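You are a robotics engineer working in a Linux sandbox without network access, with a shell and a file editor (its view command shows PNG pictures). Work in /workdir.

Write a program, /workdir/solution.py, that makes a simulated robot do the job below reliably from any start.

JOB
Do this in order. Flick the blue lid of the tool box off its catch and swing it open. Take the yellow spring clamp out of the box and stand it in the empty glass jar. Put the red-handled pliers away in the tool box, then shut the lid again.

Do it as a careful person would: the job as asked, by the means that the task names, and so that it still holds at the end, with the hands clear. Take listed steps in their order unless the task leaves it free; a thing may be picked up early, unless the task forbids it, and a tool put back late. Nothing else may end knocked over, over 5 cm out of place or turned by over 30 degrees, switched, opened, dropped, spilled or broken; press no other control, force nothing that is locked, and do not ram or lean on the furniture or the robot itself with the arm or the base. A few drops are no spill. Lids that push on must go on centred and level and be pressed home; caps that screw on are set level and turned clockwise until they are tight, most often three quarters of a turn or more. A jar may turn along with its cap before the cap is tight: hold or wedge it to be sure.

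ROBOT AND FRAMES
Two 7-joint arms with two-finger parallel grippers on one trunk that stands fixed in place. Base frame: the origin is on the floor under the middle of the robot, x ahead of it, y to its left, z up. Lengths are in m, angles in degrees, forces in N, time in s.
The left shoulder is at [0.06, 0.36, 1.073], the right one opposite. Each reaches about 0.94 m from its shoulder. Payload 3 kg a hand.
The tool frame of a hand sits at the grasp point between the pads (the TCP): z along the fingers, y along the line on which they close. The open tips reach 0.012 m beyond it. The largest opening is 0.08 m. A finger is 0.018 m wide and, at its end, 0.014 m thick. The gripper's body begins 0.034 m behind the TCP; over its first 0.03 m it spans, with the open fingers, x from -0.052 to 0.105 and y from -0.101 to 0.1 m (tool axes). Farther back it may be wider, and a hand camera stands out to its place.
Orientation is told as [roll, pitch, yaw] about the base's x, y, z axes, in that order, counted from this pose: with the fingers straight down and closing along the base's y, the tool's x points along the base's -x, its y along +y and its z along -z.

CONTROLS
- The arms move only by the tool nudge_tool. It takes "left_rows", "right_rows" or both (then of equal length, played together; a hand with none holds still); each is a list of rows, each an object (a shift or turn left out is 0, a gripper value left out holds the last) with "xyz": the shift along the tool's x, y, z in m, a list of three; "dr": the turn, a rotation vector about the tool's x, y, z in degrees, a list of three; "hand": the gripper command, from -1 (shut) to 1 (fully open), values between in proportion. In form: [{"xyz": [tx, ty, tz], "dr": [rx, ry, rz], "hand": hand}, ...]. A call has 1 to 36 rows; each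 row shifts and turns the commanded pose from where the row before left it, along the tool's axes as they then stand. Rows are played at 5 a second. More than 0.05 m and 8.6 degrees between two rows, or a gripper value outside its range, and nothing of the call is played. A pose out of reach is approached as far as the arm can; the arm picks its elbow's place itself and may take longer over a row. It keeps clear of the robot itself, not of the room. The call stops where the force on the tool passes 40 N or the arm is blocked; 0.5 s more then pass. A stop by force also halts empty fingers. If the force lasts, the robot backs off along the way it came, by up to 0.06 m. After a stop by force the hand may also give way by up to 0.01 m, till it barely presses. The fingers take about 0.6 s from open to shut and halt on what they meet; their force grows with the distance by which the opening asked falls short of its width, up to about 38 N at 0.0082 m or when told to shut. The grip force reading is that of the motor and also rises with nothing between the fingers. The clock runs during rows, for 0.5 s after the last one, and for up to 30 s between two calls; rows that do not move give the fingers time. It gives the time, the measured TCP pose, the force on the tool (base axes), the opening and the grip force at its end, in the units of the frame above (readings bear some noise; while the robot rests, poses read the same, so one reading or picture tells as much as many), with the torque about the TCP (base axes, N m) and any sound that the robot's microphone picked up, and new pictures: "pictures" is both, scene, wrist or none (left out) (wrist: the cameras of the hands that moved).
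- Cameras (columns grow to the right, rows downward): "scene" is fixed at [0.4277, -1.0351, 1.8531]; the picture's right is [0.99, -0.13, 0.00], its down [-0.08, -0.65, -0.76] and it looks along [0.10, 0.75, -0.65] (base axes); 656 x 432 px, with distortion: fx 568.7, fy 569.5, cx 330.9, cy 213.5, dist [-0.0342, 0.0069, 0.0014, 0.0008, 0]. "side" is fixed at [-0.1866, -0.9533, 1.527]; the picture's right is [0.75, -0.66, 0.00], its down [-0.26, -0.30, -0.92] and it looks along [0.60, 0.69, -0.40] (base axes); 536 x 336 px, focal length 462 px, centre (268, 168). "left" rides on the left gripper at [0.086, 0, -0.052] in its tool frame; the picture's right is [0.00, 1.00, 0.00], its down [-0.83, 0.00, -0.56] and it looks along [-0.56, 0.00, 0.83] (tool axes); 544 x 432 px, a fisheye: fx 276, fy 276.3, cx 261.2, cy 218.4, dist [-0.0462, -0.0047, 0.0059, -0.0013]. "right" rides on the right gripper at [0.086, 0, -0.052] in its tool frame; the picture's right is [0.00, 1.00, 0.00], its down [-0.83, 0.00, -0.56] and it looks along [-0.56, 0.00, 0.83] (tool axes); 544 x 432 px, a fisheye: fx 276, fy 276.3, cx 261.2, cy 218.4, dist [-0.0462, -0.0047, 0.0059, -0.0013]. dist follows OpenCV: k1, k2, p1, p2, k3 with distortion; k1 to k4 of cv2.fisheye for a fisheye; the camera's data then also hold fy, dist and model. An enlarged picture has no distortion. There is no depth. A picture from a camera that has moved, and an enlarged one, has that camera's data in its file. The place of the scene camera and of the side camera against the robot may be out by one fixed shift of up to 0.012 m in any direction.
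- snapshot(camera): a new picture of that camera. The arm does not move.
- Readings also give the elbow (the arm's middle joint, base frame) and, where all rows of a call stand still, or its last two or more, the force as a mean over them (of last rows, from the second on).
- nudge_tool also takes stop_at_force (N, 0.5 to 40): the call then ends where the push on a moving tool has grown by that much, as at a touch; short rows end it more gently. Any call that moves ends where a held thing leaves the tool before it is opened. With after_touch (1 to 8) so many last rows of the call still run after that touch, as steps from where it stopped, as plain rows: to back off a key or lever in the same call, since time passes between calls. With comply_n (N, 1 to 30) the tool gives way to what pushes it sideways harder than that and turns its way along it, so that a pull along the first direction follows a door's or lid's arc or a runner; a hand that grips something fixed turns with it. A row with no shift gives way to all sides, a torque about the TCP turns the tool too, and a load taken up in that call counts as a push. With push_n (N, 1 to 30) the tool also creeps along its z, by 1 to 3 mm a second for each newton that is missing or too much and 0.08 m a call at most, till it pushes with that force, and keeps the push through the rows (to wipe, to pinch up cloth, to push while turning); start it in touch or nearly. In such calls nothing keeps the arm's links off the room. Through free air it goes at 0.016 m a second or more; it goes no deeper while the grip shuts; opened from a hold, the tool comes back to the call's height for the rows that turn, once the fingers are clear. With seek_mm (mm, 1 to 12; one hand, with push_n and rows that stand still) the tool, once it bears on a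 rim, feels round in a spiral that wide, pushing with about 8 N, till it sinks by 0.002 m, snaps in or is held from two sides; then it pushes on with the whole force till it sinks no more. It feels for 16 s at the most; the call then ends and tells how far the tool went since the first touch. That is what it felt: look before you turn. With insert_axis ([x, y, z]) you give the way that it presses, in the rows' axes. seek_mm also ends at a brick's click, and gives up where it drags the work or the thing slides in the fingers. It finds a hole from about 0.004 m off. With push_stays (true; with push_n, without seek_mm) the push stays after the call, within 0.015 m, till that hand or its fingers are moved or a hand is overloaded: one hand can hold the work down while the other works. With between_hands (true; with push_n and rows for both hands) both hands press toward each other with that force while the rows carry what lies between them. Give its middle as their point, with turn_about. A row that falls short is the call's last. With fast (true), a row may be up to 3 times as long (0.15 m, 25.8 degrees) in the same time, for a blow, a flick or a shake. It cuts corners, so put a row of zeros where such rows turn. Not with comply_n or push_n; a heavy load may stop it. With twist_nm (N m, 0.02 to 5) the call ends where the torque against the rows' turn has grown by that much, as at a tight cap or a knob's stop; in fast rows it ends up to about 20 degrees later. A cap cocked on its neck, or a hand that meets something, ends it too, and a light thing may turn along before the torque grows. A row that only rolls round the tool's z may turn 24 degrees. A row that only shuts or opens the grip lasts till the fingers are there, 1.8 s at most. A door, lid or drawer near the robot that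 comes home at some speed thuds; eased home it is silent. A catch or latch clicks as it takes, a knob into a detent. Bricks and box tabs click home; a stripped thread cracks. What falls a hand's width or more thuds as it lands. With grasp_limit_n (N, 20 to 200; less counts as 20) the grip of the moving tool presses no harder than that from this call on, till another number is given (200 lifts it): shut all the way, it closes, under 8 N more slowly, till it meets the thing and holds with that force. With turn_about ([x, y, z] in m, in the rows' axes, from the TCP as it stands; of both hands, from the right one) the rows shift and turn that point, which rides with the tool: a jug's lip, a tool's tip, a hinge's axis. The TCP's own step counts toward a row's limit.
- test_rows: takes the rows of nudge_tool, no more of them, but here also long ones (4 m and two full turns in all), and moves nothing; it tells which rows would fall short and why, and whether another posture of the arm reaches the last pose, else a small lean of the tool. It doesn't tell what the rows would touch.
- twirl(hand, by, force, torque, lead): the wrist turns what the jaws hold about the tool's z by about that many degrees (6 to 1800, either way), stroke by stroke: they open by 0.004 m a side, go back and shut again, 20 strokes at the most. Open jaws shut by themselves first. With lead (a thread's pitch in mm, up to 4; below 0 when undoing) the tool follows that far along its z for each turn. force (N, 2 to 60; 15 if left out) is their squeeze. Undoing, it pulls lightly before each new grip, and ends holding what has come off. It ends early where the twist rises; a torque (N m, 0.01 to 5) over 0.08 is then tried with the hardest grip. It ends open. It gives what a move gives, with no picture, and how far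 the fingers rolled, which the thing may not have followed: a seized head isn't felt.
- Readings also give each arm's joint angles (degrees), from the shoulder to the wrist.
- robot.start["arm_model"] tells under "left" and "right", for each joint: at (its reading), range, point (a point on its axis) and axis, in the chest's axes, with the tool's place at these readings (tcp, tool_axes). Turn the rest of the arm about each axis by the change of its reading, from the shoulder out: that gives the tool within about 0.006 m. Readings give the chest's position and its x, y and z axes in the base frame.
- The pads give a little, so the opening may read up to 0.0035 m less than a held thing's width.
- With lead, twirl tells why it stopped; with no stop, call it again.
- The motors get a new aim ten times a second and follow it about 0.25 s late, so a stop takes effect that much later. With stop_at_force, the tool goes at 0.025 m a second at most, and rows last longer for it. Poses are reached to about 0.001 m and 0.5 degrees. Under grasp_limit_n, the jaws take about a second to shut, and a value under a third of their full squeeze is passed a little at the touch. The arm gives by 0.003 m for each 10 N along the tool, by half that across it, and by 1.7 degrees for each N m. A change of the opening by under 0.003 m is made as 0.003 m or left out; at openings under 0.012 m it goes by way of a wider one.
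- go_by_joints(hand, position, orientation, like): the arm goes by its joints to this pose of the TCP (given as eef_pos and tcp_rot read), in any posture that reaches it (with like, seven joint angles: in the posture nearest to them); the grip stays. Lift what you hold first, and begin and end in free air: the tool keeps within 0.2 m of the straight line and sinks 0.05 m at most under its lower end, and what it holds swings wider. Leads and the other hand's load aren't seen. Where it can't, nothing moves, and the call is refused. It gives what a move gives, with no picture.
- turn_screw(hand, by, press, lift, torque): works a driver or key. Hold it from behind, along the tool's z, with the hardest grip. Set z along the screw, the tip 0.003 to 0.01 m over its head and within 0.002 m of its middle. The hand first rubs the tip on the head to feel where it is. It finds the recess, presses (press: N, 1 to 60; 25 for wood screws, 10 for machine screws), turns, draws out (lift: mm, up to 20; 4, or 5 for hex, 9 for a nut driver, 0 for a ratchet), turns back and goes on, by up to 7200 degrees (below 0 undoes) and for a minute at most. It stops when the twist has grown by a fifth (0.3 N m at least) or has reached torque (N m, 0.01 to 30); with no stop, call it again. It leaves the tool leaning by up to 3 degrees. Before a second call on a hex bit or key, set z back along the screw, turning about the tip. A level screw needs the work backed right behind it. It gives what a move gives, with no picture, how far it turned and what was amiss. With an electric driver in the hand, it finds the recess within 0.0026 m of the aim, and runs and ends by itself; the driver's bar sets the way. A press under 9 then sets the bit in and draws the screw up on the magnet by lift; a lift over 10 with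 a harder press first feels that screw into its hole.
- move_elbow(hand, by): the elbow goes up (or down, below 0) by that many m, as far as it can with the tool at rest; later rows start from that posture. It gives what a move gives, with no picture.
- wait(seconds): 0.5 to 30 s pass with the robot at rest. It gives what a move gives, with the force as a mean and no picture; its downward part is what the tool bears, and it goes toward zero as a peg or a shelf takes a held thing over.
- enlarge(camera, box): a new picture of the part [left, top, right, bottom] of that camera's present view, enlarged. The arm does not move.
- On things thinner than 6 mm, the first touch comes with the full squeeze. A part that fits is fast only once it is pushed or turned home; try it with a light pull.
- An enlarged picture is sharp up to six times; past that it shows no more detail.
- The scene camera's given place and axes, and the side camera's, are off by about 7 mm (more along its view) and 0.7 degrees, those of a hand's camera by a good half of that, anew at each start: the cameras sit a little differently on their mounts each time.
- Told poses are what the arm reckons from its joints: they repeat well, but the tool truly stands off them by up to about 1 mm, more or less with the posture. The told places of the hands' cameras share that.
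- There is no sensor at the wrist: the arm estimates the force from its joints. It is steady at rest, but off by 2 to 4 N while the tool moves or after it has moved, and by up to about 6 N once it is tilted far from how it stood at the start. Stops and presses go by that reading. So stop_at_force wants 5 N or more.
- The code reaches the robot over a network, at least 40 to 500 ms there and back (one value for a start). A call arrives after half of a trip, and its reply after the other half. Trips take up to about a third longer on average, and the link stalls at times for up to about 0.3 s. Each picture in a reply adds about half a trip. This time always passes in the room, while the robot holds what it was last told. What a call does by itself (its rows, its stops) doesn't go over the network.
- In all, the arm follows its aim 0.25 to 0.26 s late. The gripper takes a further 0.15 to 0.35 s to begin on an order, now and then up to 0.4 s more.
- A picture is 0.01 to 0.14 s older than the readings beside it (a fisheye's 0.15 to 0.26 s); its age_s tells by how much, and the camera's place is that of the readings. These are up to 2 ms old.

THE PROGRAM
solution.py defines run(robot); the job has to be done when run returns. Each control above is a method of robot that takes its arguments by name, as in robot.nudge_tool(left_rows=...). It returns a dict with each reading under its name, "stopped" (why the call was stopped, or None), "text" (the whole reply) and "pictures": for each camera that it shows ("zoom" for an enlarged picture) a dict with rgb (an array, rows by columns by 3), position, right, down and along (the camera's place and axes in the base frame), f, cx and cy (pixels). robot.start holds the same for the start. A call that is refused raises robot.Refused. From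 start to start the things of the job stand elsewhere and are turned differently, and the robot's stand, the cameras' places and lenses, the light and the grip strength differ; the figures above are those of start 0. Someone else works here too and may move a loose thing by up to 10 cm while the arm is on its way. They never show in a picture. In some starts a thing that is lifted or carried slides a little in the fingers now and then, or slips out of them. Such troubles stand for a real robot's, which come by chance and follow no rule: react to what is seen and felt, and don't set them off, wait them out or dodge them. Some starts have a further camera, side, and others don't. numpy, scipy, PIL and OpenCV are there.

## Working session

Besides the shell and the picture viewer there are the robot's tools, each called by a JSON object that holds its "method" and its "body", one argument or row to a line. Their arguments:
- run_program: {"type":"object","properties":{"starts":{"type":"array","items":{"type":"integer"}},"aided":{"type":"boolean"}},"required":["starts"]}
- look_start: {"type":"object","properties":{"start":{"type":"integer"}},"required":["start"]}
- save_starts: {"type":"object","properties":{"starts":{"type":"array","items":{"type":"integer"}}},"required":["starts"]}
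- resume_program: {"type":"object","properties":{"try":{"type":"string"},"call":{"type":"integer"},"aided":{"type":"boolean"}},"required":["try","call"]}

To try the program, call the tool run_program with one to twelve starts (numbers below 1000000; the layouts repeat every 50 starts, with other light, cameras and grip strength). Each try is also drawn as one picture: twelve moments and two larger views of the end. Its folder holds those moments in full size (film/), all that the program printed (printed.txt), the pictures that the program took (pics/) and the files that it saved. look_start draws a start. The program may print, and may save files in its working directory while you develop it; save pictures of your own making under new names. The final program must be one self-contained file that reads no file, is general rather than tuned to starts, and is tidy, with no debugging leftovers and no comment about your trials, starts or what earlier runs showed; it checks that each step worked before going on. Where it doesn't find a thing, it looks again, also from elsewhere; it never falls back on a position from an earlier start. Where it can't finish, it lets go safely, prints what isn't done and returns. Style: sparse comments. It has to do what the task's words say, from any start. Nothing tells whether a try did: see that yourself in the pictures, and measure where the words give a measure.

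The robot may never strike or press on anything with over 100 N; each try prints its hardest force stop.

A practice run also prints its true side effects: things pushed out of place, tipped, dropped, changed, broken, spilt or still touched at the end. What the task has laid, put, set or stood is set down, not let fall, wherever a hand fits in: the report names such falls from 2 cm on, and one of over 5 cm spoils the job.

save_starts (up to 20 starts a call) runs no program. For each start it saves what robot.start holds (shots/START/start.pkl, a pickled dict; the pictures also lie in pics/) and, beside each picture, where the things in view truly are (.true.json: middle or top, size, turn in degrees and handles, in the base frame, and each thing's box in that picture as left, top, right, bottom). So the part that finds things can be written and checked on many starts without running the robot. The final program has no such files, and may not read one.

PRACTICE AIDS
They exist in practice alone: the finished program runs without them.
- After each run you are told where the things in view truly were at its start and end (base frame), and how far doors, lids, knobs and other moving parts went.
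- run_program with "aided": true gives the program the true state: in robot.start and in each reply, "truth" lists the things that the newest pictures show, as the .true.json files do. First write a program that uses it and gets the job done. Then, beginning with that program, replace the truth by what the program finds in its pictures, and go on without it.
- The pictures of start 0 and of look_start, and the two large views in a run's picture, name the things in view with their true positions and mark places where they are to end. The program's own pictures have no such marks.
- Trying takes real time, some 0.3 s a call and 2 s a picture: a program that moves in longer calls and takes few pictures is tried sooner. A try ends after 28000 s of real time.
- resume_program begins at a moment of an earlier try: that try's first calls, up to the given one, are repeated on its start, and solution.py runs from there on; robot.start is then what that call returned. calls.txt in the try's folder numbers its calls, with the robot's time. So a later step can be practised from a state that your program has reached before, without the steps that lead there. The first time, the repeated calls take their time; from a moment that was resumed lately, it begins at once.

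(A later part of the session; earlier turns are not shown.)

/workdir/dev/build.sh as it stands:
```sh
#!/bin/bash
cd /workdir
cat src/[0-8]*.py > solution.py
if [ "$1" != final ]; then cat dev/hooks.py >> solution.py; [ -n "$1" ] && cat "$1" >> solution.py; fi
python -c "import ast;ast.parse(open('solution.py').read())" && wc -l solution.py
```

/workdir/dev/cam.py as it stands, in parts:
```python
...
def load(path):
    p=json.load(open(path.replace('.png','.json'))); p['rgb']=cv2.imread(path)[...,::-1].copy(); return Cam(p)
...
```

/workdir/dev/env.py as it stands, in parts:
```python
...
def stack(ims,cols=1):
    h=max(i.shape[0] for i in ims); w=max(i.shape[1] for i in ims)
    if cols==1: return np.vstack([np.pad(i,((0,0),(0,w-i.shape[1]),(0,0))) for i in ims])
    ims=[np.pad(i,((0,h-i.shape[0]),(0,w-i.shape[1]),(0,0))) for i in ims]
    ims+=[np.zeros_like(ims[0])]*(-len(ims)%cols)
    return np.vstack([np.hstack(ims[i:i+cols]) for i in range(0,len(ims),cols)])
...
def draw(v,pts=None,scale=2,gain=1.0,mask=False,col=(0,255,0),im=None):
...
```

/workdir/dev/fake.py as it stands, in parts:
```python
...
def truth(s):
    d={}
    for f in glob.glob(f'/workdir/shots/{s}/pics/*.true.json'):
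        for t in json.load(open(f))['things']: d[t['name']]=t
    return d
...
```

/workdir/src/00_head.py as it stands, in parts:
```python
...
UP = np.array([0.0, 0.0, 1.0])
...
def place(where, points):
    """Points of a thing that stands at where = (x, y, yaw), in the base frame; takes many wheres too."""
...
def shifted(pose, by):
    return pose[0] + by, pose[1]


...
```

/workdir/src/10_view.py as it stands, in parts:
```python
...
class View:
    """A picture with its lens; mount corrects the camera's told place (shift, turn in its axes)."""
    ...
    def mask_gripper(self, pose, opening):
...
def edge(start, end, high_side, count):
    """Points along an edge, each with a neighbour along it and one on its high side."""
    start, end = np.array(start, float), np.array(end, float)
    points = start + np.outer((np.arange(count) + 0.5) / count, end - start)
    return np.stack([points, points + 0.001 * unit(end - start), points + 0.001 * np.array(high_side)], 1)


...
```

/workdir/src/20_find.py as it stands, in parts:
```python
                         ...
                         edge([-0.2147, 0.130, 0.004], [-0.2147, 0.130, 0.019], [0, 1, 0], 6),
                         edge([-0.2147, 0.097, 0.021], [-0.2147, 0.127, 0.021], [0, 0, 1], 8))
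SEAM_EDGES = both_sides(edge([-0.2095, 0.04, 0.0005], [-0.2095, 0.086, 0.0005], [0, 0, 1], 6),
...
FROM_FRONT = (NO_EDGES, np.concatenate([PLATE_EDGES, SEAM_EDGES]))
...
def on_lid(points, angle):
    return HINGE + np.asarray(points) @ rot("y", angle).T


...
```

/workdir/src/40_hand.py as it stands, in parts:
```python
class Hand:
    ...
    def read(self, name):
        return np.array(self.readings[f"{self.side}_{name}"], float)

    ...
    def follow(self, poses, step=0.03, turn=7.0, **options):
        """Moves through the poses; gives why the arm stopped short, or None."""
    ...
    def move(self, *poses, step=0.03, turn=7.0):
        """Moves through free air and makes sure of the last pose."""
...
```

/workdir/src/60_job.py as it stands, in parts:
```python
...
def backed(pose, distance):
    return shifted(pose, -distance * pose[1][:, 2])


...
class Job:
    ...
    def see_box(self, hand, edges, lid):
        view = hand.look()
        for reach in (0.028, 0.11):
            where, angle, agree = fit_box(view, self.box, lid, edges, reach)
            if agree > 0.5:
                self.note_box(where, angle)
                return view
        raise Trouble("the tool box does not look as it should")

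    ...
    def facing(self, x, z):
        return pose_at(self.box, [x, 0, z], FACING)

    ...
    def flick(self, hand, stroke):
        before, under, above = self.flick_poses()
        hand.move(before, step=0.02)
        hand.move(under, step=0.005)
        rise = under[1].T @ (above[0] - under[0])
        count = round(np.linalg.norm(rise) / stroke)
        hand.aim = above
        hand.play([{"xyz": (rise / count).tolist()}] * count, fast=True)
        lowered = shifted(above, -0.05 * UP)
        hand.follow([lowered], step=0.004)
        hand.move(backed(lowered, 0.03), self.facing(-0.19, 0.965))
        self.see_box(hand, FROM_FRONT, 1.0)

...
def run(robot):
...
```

{"method": "run_program", "body": {
  "starts": [0],
  "aided": true
}}

```text
start 0: the program ran to its end; ended at 38 s after 13 calls; force stops 1, the hardest at 46 N; side effects: none; picture: runs/021_start0/film.png
truly, at the start (base frame, m): tool box lid middle [0.679, 0.0, 0.987], turned to -0.0 degrees (shut 0.0, open 105.0); preserving jar middle [0.61, -0.373, 0.876], turned -143.0 degrees; pliers middle [0.56, 0.346, 0.828], turned 86.0 degrees; cheese safe right door middle [0.439, 0.57, 1.3], turned to 0.0 degrees (shut 0.0, open 95.0)
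truly, at the end (base frame, m): tool box lid middle [0.684, 0.001, 0.991], turned to 2.4 degrees (shut 0.0, open 105.0); spring clamp middle [0.682, -0.021, 0.835], turned 180.0 degrees; preserving jar middle [0.61, -0.373, 0.876], turned -143.0 degrees; pliers middle [0.56, 0.346, 0.828], turned 86.0 degrees; tool box middle [0.683, 0.001, 0.881], turned -90.0 degrees; slow cooker heat dial middle [0.833, 0.09, 0.872], turned to 210.0 degrees (shut 210.0, open 0.0); jam table spoon drawer middle [0.759, -0.092, 0.715], slid to 0.0 (shut 0.0, open 0.352); left hot plate heat dial middle [0.793, -0.265, 0.863], turned to 210.0 degrees (shut 210.0, open 0.0); jam table lid drawer middle [0.759, 0.271, 0.715], slid to 0.0 (shut 0.0, open 0.352); slow cooker lid middle [0.963, 0.09, 1.025], turned -90.0 degrees; slow cooker middle [0.963, 0.09, 0.91], turned -90.0 degrees
truly, parts that move: tool box lid turns from 0 (shut) to 105 (open) degrees: -0 at the start, -0 to 9.9 on the way, 2.4 at the end; cheese safe right door turns from 0 (shut) to 95 (open) degrees: 0 at the start, 0 to 0 on the way, 0 at the end; slow cooker heat dial turns from 210 (shut) to 0 (open) degrees: 210 at the start, 210 to 210 on the way, 210 at the end; jam table spoon drawer slides from 0 (shut) to 352 (open) mm: 0 at the start, 0 to 0 on the way, 0 at the end; left hot plate heat dial turns from 210 (shut) to 0 (open) degrees: 210 at the start, 210 to 210 on the way, 210 at the end; jam table lid drawer slides from 0 (shut) to 352 (open) mm: 0 at the start, 0 to 0 on the way, 0 at the end
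 yaw=86.0 tilt=1 foot_top_z=[0.818, 0.837]; tool box: [0.683, 0.001, 0.881] yaw=-90.0 tilt=0 foot_top_z=[0.82, 0.943]
   > fit_box 2 [] (array([ 0.6829,  0.002 , -2.0298]), np.float64(2.667805471794895), np.float64(0.6))
   plan 4 ['right', 'left'] ('left', array([  32.,   16.,   18.,  138., -130.,   74.,  -23.]), 0.45) 1.9 s
   plan 4 ['left'] ('left', array([  32.,   16.,   18.,  138., -130.,   74.,  -23.]), 0.45) 1.1 s
[11] nudge left t=34.2 [0.5293, 0.0094, 0.9661] [0.8, 88.7, 178.6] F [-1.1, -0.4, 0.3] op 0.0 0.1 q [32, 16, 18, 138, -131, 74, -23] stops so far: 1, the hardest at 46 N
[12] nudge left t=36.4 [0.529, 0.0092, 0.9659] [0.6, 88.6, 178.5] F [-1.2, -0.4, 0.3] op 0.0797 0.1 q [32, 16, 18, 138, -131, 74, -23] stops so far: 1, the hardest at 46 N
[13] look left tool box lid: [0.684, 0.001, 0.991] now=2.4; spring clamp: [0.682, -0.021, 0.835] yaw=180.0 tilt=0 foot_top_z=[0.823, 0.848]; preserving jar: [0.61, -0.373, 0.876] yaw=-143.0 tilt=0 foot_top_z=[0.82, 0.932]; pliers: [0.56, 0.346, 0.828] yaw=86.0 tilt=1 foot_top_z=[0.818, 0.837]; tool box: [0.683, 0.001, 0.881] yaw=-90.0 tilt=0 foot_top_z=[0.82, 0.943]
   > fit_box 3 [] (array([ 0.6834,  0.0017, -0.5513]), np.float64(3.1033754423444733), np.float64(0.48333333333333334))
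   > fit_box 3 [] (array([ 0.6834,  0.0018, -0.6289]), np.float64(3.1168826312957196), np.float64(0.48333333333333334))
Traceback (most recent call last):
  File "solution.py", line 1305, in run
    _run(_Spy(robot))
    ~~~~^^^^^^^^^^^^^
  File "solution.py", line 1237, in run
    job.open_lid()
    ~~~~~~~~~~~~^^
  File "solution.py", line 1294, in g
    out = f(self, *a, **k)
  File "solution.py", line 1005, in open_lid
    self.see_box(hand, FROM_FRONT, self.lid)
    ~~~~~~~~~~~~^^^^^^^^^^^^^^^^^^^^^^^^^^^^
  File "solution.py", line 875, in see_box
    raise Trouble("the tool box does not look as it should")
<run_path>.Trouble: the tool box does not look as it should
Traceback (most recent call last):
  File "solution.py", line 1305, in run
    _run(_Spy(robot))
    ~~~~^^^^^^^^^^^^^
  File "solution.py", line 1237, in run
    job.open_lid()
    ~~~~~~~~~~~~^^
  File "solution.py", line 1294, in g
    out = f(self, *a, **k)
  File "solution.py", line 1005, in open_lid
    self.see_box(hand, FROM_FRONT, self.lid)
    ~~~~~~~~~~~~^^^^^^^^^^^^^^^^^^^^^^^^^^^^
  File "solution.py", line 875, in see_box
    raise Trouble("the tool box does not look as it should")
<run_path>.Trouble: the tool box does not look as it should
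```

```bash
cd /workdir && cat runs/021_start0/printed.txt | cut -c1-330 | head -40; ls runs/021_start0 runs/021_start0/pics
```

```text
== survey
   > find_shut_box  [] (array([ 0.6828, -0.0109,  0.    ]), np.float32(0.6649815))
   > find_jar  [] (array([ 0.6068, -0.3719]), np.float64(0.06374248436519078))
   > find_lying  ['pliers'] (array([ 0.5519,  0.3267, 86.125 ]), np.float32(0.9333447))
== open_lid
   plan 5 ['right', 'left'] ('left', array([  34.,   17.,   22.,  139., -124.,   81.,  -25.]), None) 2.3 s
   plan 54 ['right'] ('right', array([  2., -54.,  -6., 133.,  -5., 101.,  -2.]), None) 0.2 s
[1] nudge right t=5.8 [0.3002, -0.3998, 1.2692] [0.1, -0.1, 0.0] F [-0.4, 0.4, 0.7] op 0.0801 0.0 q [2, -55, -6, 134, -5, 101, -2]
   plan 5 ['left'] ('left', array([  34.,   17.,   22.,  139., -124.,   81.,  -25.]), None) 1.3 s
[2] nudge left t=14.2 [0.493, -0.01, 0.9652] [137.0, 89.9, -43.1] F [-1.7, -0.1, 0.0] op 0.0801 0.0 q [34, 16, 22, 139, -124, 81, -24]
[3] nudge left t=17.1 [0.4929, -0.0111, 0.9655] [134.4, 89.9, -45.7] F [-1.3, 0.1, 0.5] op 0.0 29.8 q [34, 16, 22, 139, -124, 81, -24]
[4] look left tool box lid: [0.679, 0.0, 0.987] now=-0.0; preserving jar: [0.61, -0.373, 0.876] yaw=-143.0 tilt=0 foot_top_z=[0.82, 0.932]; pliers: [0.56, 0.346, 0.828] yaw=86.0 tilt=1 foot_top_z=[0.818, 0.837]; tool box: [0.68, 0.0, 0.881] yaw=-90.0 tilt=0 foot_top_z=[0.82, 0.943]
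   > fit_box 1 [] (array([ 0.6794,  0.0006, -0.7151]), np.float64(0.6482244430567025), np.float64(0.65))
== flick
[5] nudge left t=20.0 [0.5443, 0.0022, 0.8849] [147.6, 89.8, -32.9] F [-0.6, 0.3, 0.9] op 0.0 29.3 q [33, 31, 17, 132, -133, 84, -19]
[6] nudge left t=22.1 [0.5657, 0.0023, 0.8852] [144.8, 89.9, -35.6] F [-1.8, -0.3, -0.4] op 0.0 29.3 q [32, 32, 16, 129, -135, 82, -20]
[7] nudge left t=23.5 [0.5678, 0.0027, 0.9738] [24.9, 90.0, -155.6] F [-0.6, 0.9, -2.4] op 0.0 29.5 q [31, 19, 16, 132, -132, 73, -25]
[8] nudge left t=27.1 [0.5679, -0.0025, 0.9514] [168.0, 87.4, -12.5] F [-2.6, -0.6, 2.9] op 0.0003 0.9 q [32, 24, 16, 131, -133, 79, -23] stops so far: 1, the hardest at 46 N stopped in row 13 (left hand): the force on the tool passed its limit at 46 N (the readings are from after the stop); the commanded pose is now the measure
[9] nudge left t=29.1 [0.4898, 0.0041, 0.9634] [27.0, 89.8, -153.8] F [-1.5, 0.3, -0.4] op 0.0 0.1 q [35, 15, 20, 142, -125, 79, -23] stops so far: 1, the hardest at 46 N
[10] look left tool box lid: [0.684, 0.001, 0.991] now=2.4; spring clamp: [0.682, -0.021, 0.835] yaw=180.0 tilt=0 foot_top_z=[0.823, 0.848]; preserving jar: [0.61, -0.373, 0.876] yaw=-143.0 tilt=0 foot_top_z=[0.82, 0.932]; pliers: [0.56, 0.346, 0.828] yaw=86.0 tilt=1 foot_top_z=[0.818, 0.837]; tool box: [0.683, 0.001, 0.881] yaw
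   > fit_box 2 [] (array([ 0.6829,  0.002 , -2.0298]), np.float64(2.667805471794895), np.float64(0.6))
   plan 4 ['right', 'left'] ('left', array([  32.,   16.,   18.,  138., -130.,   74.,  -23.]), 0.45) 1.9 s
   plan 4 ['left'] ('left', array([  32.,   16.,   18.,  138., -130.,   74.,  -23.]), 0.45) 1.1 s
[11] nudge left t=34.2 [0.5293, 0.0094, 0.9661] [0.8, 88.7, 178.6] F [-1.1, -0.4, 0.3] op 0.0 0.1 q [32, 16, 18, 138, -131, 74, -23] stops so far: 1, the hardest at 46 N
[12] nudge left t=36.4 [0.529, 0.0092, 0.9659] [0.6, 88.6, 178.5] F [-1.2, -0.4, 0.3] op 0.0797 0.1 q [32, 16, 18, 138, -131, 74, -23] stops so far: 1, the hardest at 46 N
[13] look left tool box lid: [0.684, 0.001, 0.991] now=2.4; spring clamp: [0.682, -0.021, 0.835] yaw=180.0 tilt=0 foot_top_z=[0.823, 0.848]; preserving jar: [0.61, -0.373, 0.876] yaw=-143.0 tilt=0 foot_top_z=[0.82, 0.932]; pliers: [0.56, 0.346, 0.828] yaw=86.0 tilt=1 foot_top_z=[0.818, 0.837]; tool box: [0.683, 0.001, 0.881] yaw
   > fit_box 3 [] (array([ 0.6834,  0.0017, -0.5513]), np.float64(3.1033754423444733), np.float64(0.48333333333333334))
   > fit_box 3 [] (array([ 0.6834,  0.0018, -0.6289]), np.float64(3.1168826312957196), np.float64(0.48333333333333334))
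Traceback (most recent call last):
  File "solution.py", line 1305, in run
    _run(_Spy(robot))
    ~~~~^^^^^^^^^^^^^
  File "solution.py", line 1237, in run
    job.open_lid()
    ~~~~~~~~~~~~^^
  File "solution.py", line 1294, in g
    out = f(self, *a, **k)
  File "solution.py", line 1005, in open_lid
    self.see_box(hand, FROM_FRONT, self.lid)
    ~~~~~~~~~~~~^^^^^^^^^^^^^^^^^^^^^^^^^^^^
runs/021_start0:
calls.txt
film
film.png
log.pkl
pics
printed.txt
solution.py

runs/021_start0/pics:
000_left.json
000_left.png
000_right.json
000_right.png
000_scene.json
000_scene.png
000_side.json
000_side.png
006_left.json
006_left.png
014_left.json
014_left.png
018_left.json
018_left.png
```

```bash
cd /workdir && for i in 4 5 6 7 8 9 10; do echo "--- e$i"; cat dev/e$i.py | head -50; done 2>/dev/null | cut -c1-200 | head -230
```

```text
--- e4
def run(robot):
    g=Rig(robot)
    lid=[t for t in robot.start['truth'] if t['name']=='tool box lid'][0]
    o=np.array(lid['handles'][0])-[0.573,0,0.95]
    R=rpy(0,-90,0)@Rz(180)
    joints(g,'right',o+[0.5,-0.05,1.1],R,[45,20,0,130,-128,70,-19])
    g.go('right',(o+[0.5,0,0.90],R),hand=-1)
    g.snap('right','a')
    g.go('right',(o+[0.55,0,0.90],R))
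    g.go('right',(o+[0.5635,0,0.90],R),step=0.004)
    for step,fast in ((0.025,False),(0.049,False),(0.07,True),(0.1,True)):
        r=g.go('right',(o+[0.5635,0,0.958],R),step=step,fast=fast)
        print(step,extra(r))
        t=tr(robot.snapshot(camera='scene')); print(t)
        if t[0]['now']>1: break
        r=g.go('right',(o+[0.5635,0,0.885],R),step=0.01)
    g.snap('right','b')
--- e5
def run(robot):
    g=Rig(robot)
    g.go('right',([0.55,-0.33,1.2],rpy(0,0,45)),([0.62,-0.27,1.03],rpy(0,0,90)))
    g.snap('right','a')
    g.go('right',([0.62,-0.27,1.2],rpy(0,0,90)),([0.45,-0.33,1.2],rpy(0,0,0)))
    g.go('left',([0.6,0.3,1.2],rpy(0,0,-45)),([0.66,0.29,1.05],rpy(0,0,-90)),([0.66,0.27,0.93],rpy(20,0,0)@R0@rpy(0,0,-90)))
    g.go('left',([0.66,0.27,0.93],rpy(0,-20,-90)))
    g.snap('left','b')
    g.go('left',([0.56,0.27,0.93],rpy(0,-20,-90)))
    g.snap('left','c')
    g.zoom('left',[200,140,360,330],'d')
--- e6
def run(robot):
    g=Rig(robot)
    lid=[t for t in robot.start['truth'] if t['name']=='tool box lid'][0]
    o=np.array(lid['handles'][0])-[0.573,0,0.95]
    R=rpy(0,-90,0)@Rz(-90)
    print('cam side',R[:,0])
    R=rpy(0,-90,0)@Rz(90)
    print('cam side',R[:,0])
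    if R[1,0]>0: R=R@Rz(180)
    R=Rz(20)@R
    joints(g,'right',o+[0.5,-0.1,1.1],R,[45,20,0,130,-128,70,-100 if (R@Rz(-90))[2,0]<0 else 70])
    g.go('right',(o+[0.5,0.02,0.95],R),hand=-0.3)
    g.go('right',(o+[0.55,0.02,0.95],R))
    g.go('right',(o+[0.5615,0.02,0.95],R),step=0.004)
    g.grip('right',-1)
    L=Rz(-35)@rpy(0,-50,0)
    for y in (0.2,0.17,0.14,0.11,0.08):
        print(y,robot.test_rows(left_rows=g.rows('left',[(o+[0.47,0.25,1.1],Rz(-35)@rpy(0,-20,0)),(o+[0.5,0.25,0.9],L),(o+[0.56,y,0.9],L)],step=1,ang=90))['text'])
    L=rpy(0,-90,0)@Rz(-90); 
    if L[1,0]<0: L=L@Rz(180)
    L=Rz(-25)@Ry(25)@L
    for y in (0.2,0.17,0.14,0.11,0.08,0.05):
        print(y,robot.test_rows(left_rows=g.rows('left',[(o+[0.47,0.25,1.1],Rz(-35)@rpy(0,-20,0)),(o+[0.5,0.25,0.9],L),(o+[0.56,y,0.9],L)],step=1,ang=90))['text'])
    g.snap('scene','a'); g.snap('left','a');g.snap('side','a')
--- e7
def run(robot):
    g=Rig(robot)
    lid=[t for t in robot.start['truth'] if t['name']=='tool box lid'][0]
    o=np.array(lid['handles'][0])-[0.573,0,0.95]
    R=Rz(20)@rpy(0,-90,0)@Rz(-90)
    joints(g,'right',o+[0.5,-0.1,1.1],R,[45,20,0,130,-128,70,70])
    g.go('right',(o+[0.5,0.02,0.95],R),hand=-0.3)
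    g.go('right',(o+[0.55,0.02,0.95],R))
    g.go('right',(o+[0.5615,0.02,0.95],R),step=0.004)
    g.grip('right',-1)
    L=Rz(-30)@Ry(15)@rpy(0,-90,0)@Rz(90)
    joints(g,'left',o+[0.47,0.22,1.1],L,[35,-10,0,150,-150,50,-170])
    g.go('left',(o+[0.52,0.17,0.92],L),hand=-1)
    g.go('left',(o+[0.55,0.10,0.915],L),step=0.01)
    g.snap('scene','a')
    for x in (0.556,0.559,0.562,0.565,0.568):
        r=g.go('left',(o+[x,0.10,0.915],L),step=0.002); g.say('right')
    print(tr(robot.snapshot(camera='scene')))
    piv=o+np.array([0.786,0,0.944]); p,_=g.cmd['right']
    for a in [0.5,1,1.5,2,2.5,3,4,6]:
        r=g.go('right',(piv+Ry(a)@(p-piv),Ry(a)@R),step=0.002); g.say('left')
        print(extra(r))
        if a in (2,4,6): print(tr(robot.snapshot(camera='scene')))
--- e8
def run(robot):
    g=Rig(robot)
    lid=[t for t in robot.start['truth'] if t['name']=='tool box lid'][0]
    o=np.array(lid['handles'][0])-[0.573,0,0.95]
    R=rpy(0,-90,0)@Rz(180)
    joints(g,'right',o+[0.5,-0.05,1.1],R,[45,20,0,130,-128,70,-19])
    for step in (0.05,0.1,0.15):
        g.go('right',(o+[0.53,0,0.96],R),(o+[0.53,0,0.885],R),hand=-1,quiet=True)
        g.go('right',(o+[0.556,0,0.885],R),quiet=True)
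        g.go('right',(o+[0.566,0,0.885],R),step=0.004,quiet=True)
        if step==0.05: rows=[{'xyz':(R.T@[0.001,0,0.045]).tolist()}]*2
        if step==0.1: rows=[{'xyz':(R.T@[0.002,0,0.09]).tolist()}]
        if step==0.15: rows=[{'xyz':(R.T@[0.004,0,0.14]).tolist()}]
        r=g.take(robot.nudge_tool(right_rows=rows,fast=True)); g.cmd['right']=None
        print(step,r['right_eef_pos'],r['right_ft_force'],extra(r))
        t=tr(robot.snapshot(camera='scene')); print([(x['centre'],x.get('now'),x.get('tilt')) for x in t])
        if t[0]['now']>1: break
        o=np.array(t[0]['pivot'])-[0.786,0,0.944]
--- e9
import warnings; warnings.simplefilter('ignore')
def run(robot):
    g=Rig(robot)
    def st():
        t=tr(robot.snapshot(camera='scene')); print('   ',[(x.get('centre'),x.get('now'),x.get('tilt')) for x in t]); return t
    R=rpy(0,-90,0)@Rz(180)
    piv=np.array([0.791,0,0.944])
    def pose(a,r=0.2,tilt=None):
        Q=Ry(a*0.4 if tilt is None else tilt)@R
        c=piv+Ry(a)@np.array([-r,0,0])
        return c-Q@np.array([0.009,0,0.012]),Q
    for a0,a1 in ((10,20),(20,40),(40,60),(60,75),(75,85),(85,92),(92,98),(98,103)):
        r=g.go('right',*[pose(a,0.212) for a in np.linspace(a0,a1,4)],step=0.02); print(extra(r)); 
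        if a1 in(40,60,75,85,92,98,103):
            st()
            if a1<90:
                r=g.go('right',pose(a1-5,0.212),step=0.02); st()
    p,Q=g.pose('right')
    g.go('right',([0.6,0,1.2],Ry(45)@R))
    g.snap('right','a')
    g.go('right',([0.62,-0.02,1.1],Ry(90)@R))
    g.snap('right','b')
    g.go('right',([0.70,-0.02,1.1],Ry(75)@R),hand=1)
    g.snap('right','c')
    print(tr(robot.snapshot(camera='scene'),('spring clamp','tool box lid')))
--- e10
import warnings; warnings.simplefilter('ignore')
def run(robot):
    g=Rig(robot)
    def st():
        t=tr(robot.snapshot(camera='scene')); print('   ',[(x.get('centre'),x.get('now'),x.get('tilt'),x.get('yaw')) for x in t if 'centre' in x]); return t
    R=rpy(0,-90,0)@Rz(180)
    piv=np.array([0.791,0,0.944])
    r=g.go('right',([0.569,0,0.925],R),step=0.004); print(extra(r)); st()
    g.go('right',([0.54,0,0.95],R),hand=1)
    g.snap('right','a')
    def pose(a,sh=0):
        Q=Ry(a*0.45)@R
        c=piv+[sh,0,0]+Ry(a)@np.array([-0.2195,0,0.006])
        return c,Q
    g.go('right',pose(1),step=0.005)
    g.snap('right','b')
    g.grip('right',-1)
    def arc(a0,a1,**k):
        r=g.go('right',*[pose(a) for a in np.linspace(a0,a1,int(abs(a1-a0)/3)+2)[1:]],step=0.02,**k); print(a1,extra(r)); 
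    for a0,a1 in ((1,10),(10,45),(45,80),(80,88),(88,91),(91,94),(94,97),(97,100)):
        arc(a0,a1); st()
    g.snap('right','c')
    for a0,a1 in ((100,60),(60,10),(10,3),(3,2),(2,1),(1,0),(0,-1)):
        arc(a0,a1); st()
```

View /workdir/runs/021_start0/film.png

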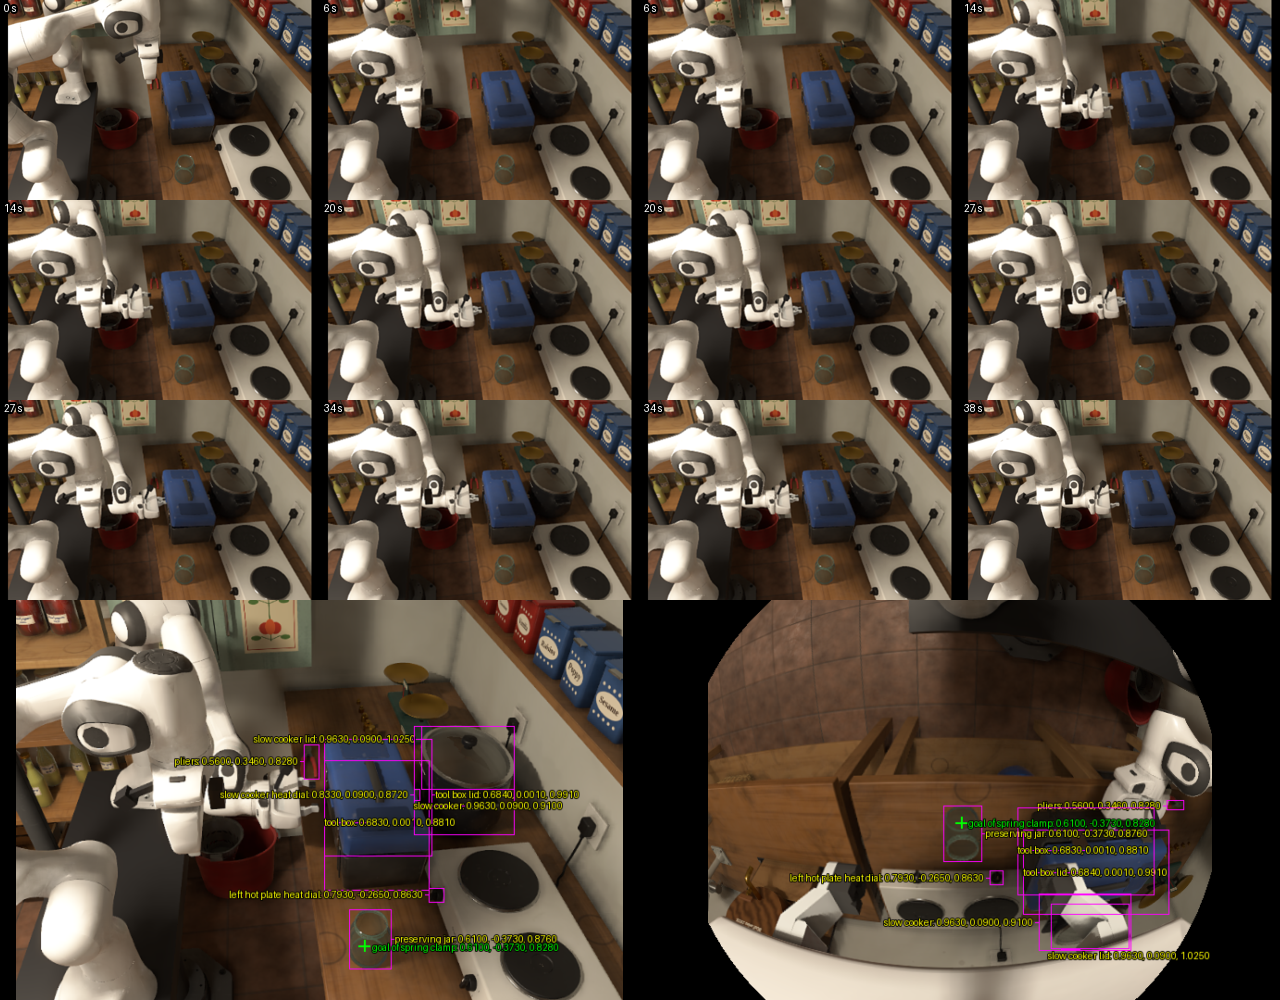

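```bash
cd /workdir && cat > dev/logs.py <<'E'
exec(open('/workdir/dev/env.py').read())
def load_log(run):
    d=glob.glob(f'/workdir/runs/{run}*')[0] if not run.startswith('/') else run
    L=pickle.load(open(d+'/log.pkl','rb')); V={}; C=[]
    for e in L:
        if e[0]=='view':
            i=e[2]; p=dict(i['picture']); p['rgb']=cv2.imdecode(p['rgb'],1)
            v=View(p,i['mount']); v.mask_gripper(i['pose'],i['opening']); v.pose=i['pose']; v.truth=i['truth']; v.opening=i['opening']; v.picture=p; v.mount=i['mount']; v.side=i['side']; V[e[1]]=v
        else: C.append(e)
    return V,C
def true_box(T):
    l=T['tool box lid']; ax=l['axis']; yaw=np.degrees(np.arctan2(-ax[0],ax[1])); c=place([*l['pivot'][:2],yaw],[-0.106,0,0])
    return np.array([*c[:2],yaw]),l['now']
E
cat > /tmp/t.py <<'E'
exec(open('/workdir/dev/logs.py').read())
V,C=load_log('021_start0')
ims=[]
for k,v in V.items():
    w,a=true_box(v.truth); print(w,a,v.truth['tool box lid'])
    pts=place(w,on_lid(FROM_FRONT[1][:,0],a))
    ims.append(draw(v,pts,scale=2,gain=1.5)[100:760])
cv2.imwrite('/tmp/a.png',stack(ims[::2]))
E
python /tmp/t.py
```

```text
[ 0.68  0.   -0.  ] -0.0 {'name': 'tool box lid', 'centre': [0.679, 0.0, 0.987], 'handles': [[0.573, 0.0, 0.95]], 'moves': 'turns', 'axis': [0.0, 1.0, 0.0], 'pivot': [0.786, 0.0, 0.944], 'now': -0.0, 'shut_open': [0.0, 105.0]}
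[ 0.683   0.0011 -0.5729] 2.4 {'name': 'tool box lid', 'centre': [0.684, 0.001, 0.991], 'handles': [[0.577, 0.002, 0.959]], 'moves': 'turns', 'axis': [0.01, 1.0, 0.0], 'pivot': [0.789, 0.0, 0.944], 'now': 2.4, 'shut_open': [0.0, 105.0]}
[ 0.683   0.0011 -0.5729] 2.4 {'name': 'tool box lid', 'centre': [0.684, 0.001, 0.991], 'handles': [[0.577, 0.002, 0.959]], 'moves': 'turns', 'axis': [0.01, 1.0, 0.0], 'pivot': [0.789, 0.0, 0.944], 'now': 2.4, 'shut_open': [0.0, 105.0]}
```

View /tmp/a.png

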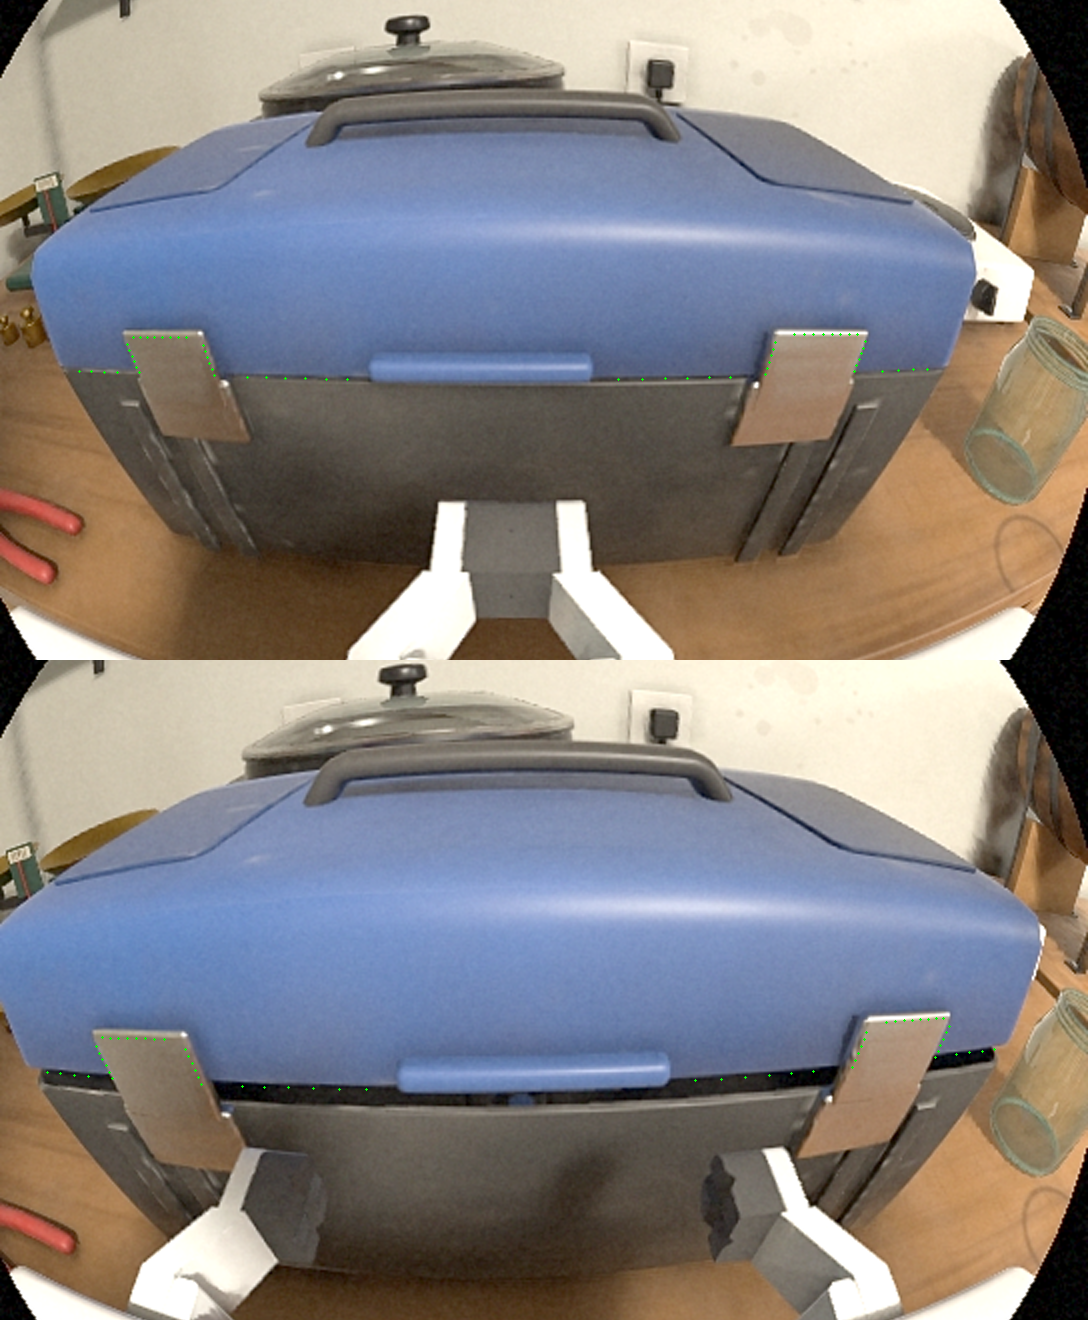

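```bash
cd /workdir && python - <<'E'
p='src/60_job.py'
s=open(p).read()
s=s.replace("""        lowered = shifted(above, -0.05 * UP)
        hand.follow([lowered], step=0.004)
        hand.move(backed(lowered, 0.03), self.facing(-0.19, 0.965))
""","""        hand.follow([self.facing(-0.1145, 0.958), self.facing(-0.116, 0.93)], step=0.005, stop_at_force=15)
        hand.move(backed(hand.aim, 0.03), self.facing(-0.19, 0.965))
""")
s=s.replace("if agree > 0.5:","if agree > 0.35:")
open(p,'w').write(s)
p='src/20_find.py'
s=open(p).read()
s=s.replace("edge([-0.2147, 0.097, 0.021], [-0.2147, 0.127, 0.021]","edge([-0.2147, 0.097, 0.0232], [-0.2147, 0.127, 0.0232]")
open(p,'w').write(s)
E
dev/build.sh
```

```text
1308 solution.py
```

{"method": "run_program", "body": {
  "starts": [0],
  "aided": true
}}

```text
start 0: the program ran to its end; ended at 206 s after 95 calls; force stops 0; side effects: none; picture: runs/022_start0/film.png
truly, at the start (base frame, m): tool box lid middle [0.679, 0.0, 0.987], turned to -0.0 degrees (shut 0.0, open 105.0); preserving jar middle [0.61, -0.373, 0.876], turned -143.0 degrees; pliers middle [0.56, 0.346, 0.828], turned 86.0 degrees; cheese safe right door middle [0.439, 0.57, 1.3], turned to 0.0 degrees (shut 0.0, open 95.0)
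truly, at the end (base frame, m): tool box lid middle [0.682, 0.001, 0.987], turned to -0.0 degrees (shut 0.0, open 105.0); spring clamp middle [0.622, -0.391, 0.911], turned -54.0 degrees; preserving jar middle [0.61, -0.373, 0.876], turned -144.0 degrees; pliers middle [0.698, 0.015, 0.832], turned 44.0 degrees; cheese safe right door middle [0.439, 0.57, 1.3], turned to 0.0 degrees (shut 0.0, open 95.0); cheese safe left door middle [0.141, 0.57, 1.3], turned to 0.0 degrees (shut 0.0, open 95.0)
truly, parts that move: tool box lid turns from 0 (shut) to 105 (open) degrees: -0 at the start, -0 to 104.5 on the way, -0 at the end; cheese safe right door turns from 0 (shut) to 95 (open) degrees: 0 at the start, 0 to 0 on the way, 0 at the end; slow cooker heat dial turns from 210 (shut) to 0 (open) degrees: 210 at the start, 210 to 210 on the way, 210 at the end; jam table spoon drawer slides from 0 (shut) to 352 (open) mm: 0 at the start, 0 to 0 on the way, 0 at the end; left hot plate heat dial turns from 210 (shut) to 0 (open) degrees: 210 at the start, 210 to 210 on the way, 210 at the end; jam table lid drawer slides from 0 (shut) to 352 (open) mm: 0 at the start, 0 to 0 on the way, 0 at the end; raisins tin lid turns from 0 (shut) to 105 (open) degrees: -0 at the start, -0 to -0 on the way, -0 at the end; vanilla tin lid turns from 0 (shut) to 105 (open) degrees: -0 at the start, -0 to -0 on the way, -0 at the end
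1] nudge left t=182.3 [0.5664, 0.0011, 0.9658] [11.5, 89.0, -168.7] F [-5.5, 1.6, 2.3] op 0.0699 37.4 q [52, 19, -5, 131, -128, 68, -22]
[82] nudge left t=183.8 [0.5669, 0.0006, 0.964] [29.7, 89.6, -150.4] F [-3.4, 0.7, 6.3] op 0.0699 37.7 q [52, 20, -5, 131, -128, 69, -21]
[83] nudge left t=185.2 [0.5667, 0.0007, 0.9613] [150.6, 89.6, -29.6] F [-4.9, 1.4, 9.4] op 0.0699 38.1 q [52, 21, -5, 131, -128, 70, -21]
[84] nudge left t=186.8 [0.5664, 0.0005, 0.9578] [168.0, 89.0, -12.1] F [-5.5, 1.8, 8.2] op 0.0699 37.4 q [52, 21, -5, 131, -129, 71, -20] heard: click
[85] nudge left t=188.2 [0.5664, 0.0006, 0.9564] [171.6, 88.6, -8.5] F [-6.6, 3.2, 14.5] op 0.0699 38.0 q [52, 22, -5, 131, -129, 72, -20]
[86] nudge left t=189.6 [0.5664, 0.0006, 0.9562] [173.6, 88.0, -6.5] F [-8.6, 5.4, 21.5] op 0.0699 38.4 q [53, 22, -5, 131, -129, 73, -20]
[87] nudge left t=191.5 [0.5665, 0.0006, 0.9564] [167.7, 89.1, -12.4] F [-3.7, 1.1, 5.7] op 0.0699 37.6 q [52, 22, -5, 131, -129, 71, -20]
[88] nudge left t=193.6 [0.5665, 0.0007, 0.9563] [167.4, 89.1, -12.6] F [-0.5, 0.9, -0.4] op 0.0797 0.1 q [52, 21, -5, 131, -128, 71, -20]
[89] nudge left t=195.2 [0.5278, 0.0001, 0.9543] [159.4, 89.6, -20.7] F [0.3, 0.2, -0.5] op 0.0797 0.0 q [54, 19, -3, 136, -125, 74, -20]
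[90] nudge left t=196.5 [0.5253, 0.0019, 0.9558] [12.6, 90.0, -167.5] F [0.5, 0.2, 0.3] op 0.0797 0.0 q [54, 18, -3, 136, -125, 74, -20]
[91] look left tool box lid: [0.682, 0.001, 0.987] now=-0.0; spring clamp: [0.622, -0.391, 0.911] yaw=-54.0 tilt=91 foot_top_z=[0.834, 0.989]; preserving jar: [0.61, -0.373, 0.876] yaw=-144.0 tilt=0 foot_top_z=[0.82, 0.932]; pliers: [0.698, 0.015, 0.832] yaw=44.0 tilt=1 foot_top_z=[0.822, 0.841]; tool box: [0.683, 0.001, 0.882] yaw=-90.0 tilt=0 foot_top_z=[0.82, 0.943]
   > fit_box 21 [] (array([0.6849, 0.0005, 0.3119]), np.float64(-0.2120883166352996), np.float64(0.8))
   plan 54 ['left'] ('left', array([ 10., -53.,   2., 133.,   2., 100.,  56.]), None) 0.2 s
[92] go_by left t=199.8 [0.4797, 0.0796, 1.0555] [82.8, 51.5, -71.3] F [0.6, 0.3, 0.2] op 0.0797 0.1 q [54, -1, 1, 143, -95, 80, 0]
[93] go_by left t=201.7 [0.3928, 0.1606, 1.1065] [75.0, 20.0, -49.8] F [1.4, -0.7, 0.3] op 0.0797 0.1 q [36, -20, 23, 149, -64, 86, 20]
[94] go_by left t=203.7 [0.3632, 0.2769, 1.1768] [42.2, -7.7, -0.3] F [1.5, 0.5, -0.2] op 0.0797 0.1 q [24, -36, 12, 141, -31, 94, 38]
[95] go_by left t=205.8 [0.2995, 0.3002, 1.2704] [-0.2, -0.1, 45.0] F [0.2, -0.5, -1.1] op 0.0797 0.0 q [8, -54, 3, 133, 2, 100, 56]
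```

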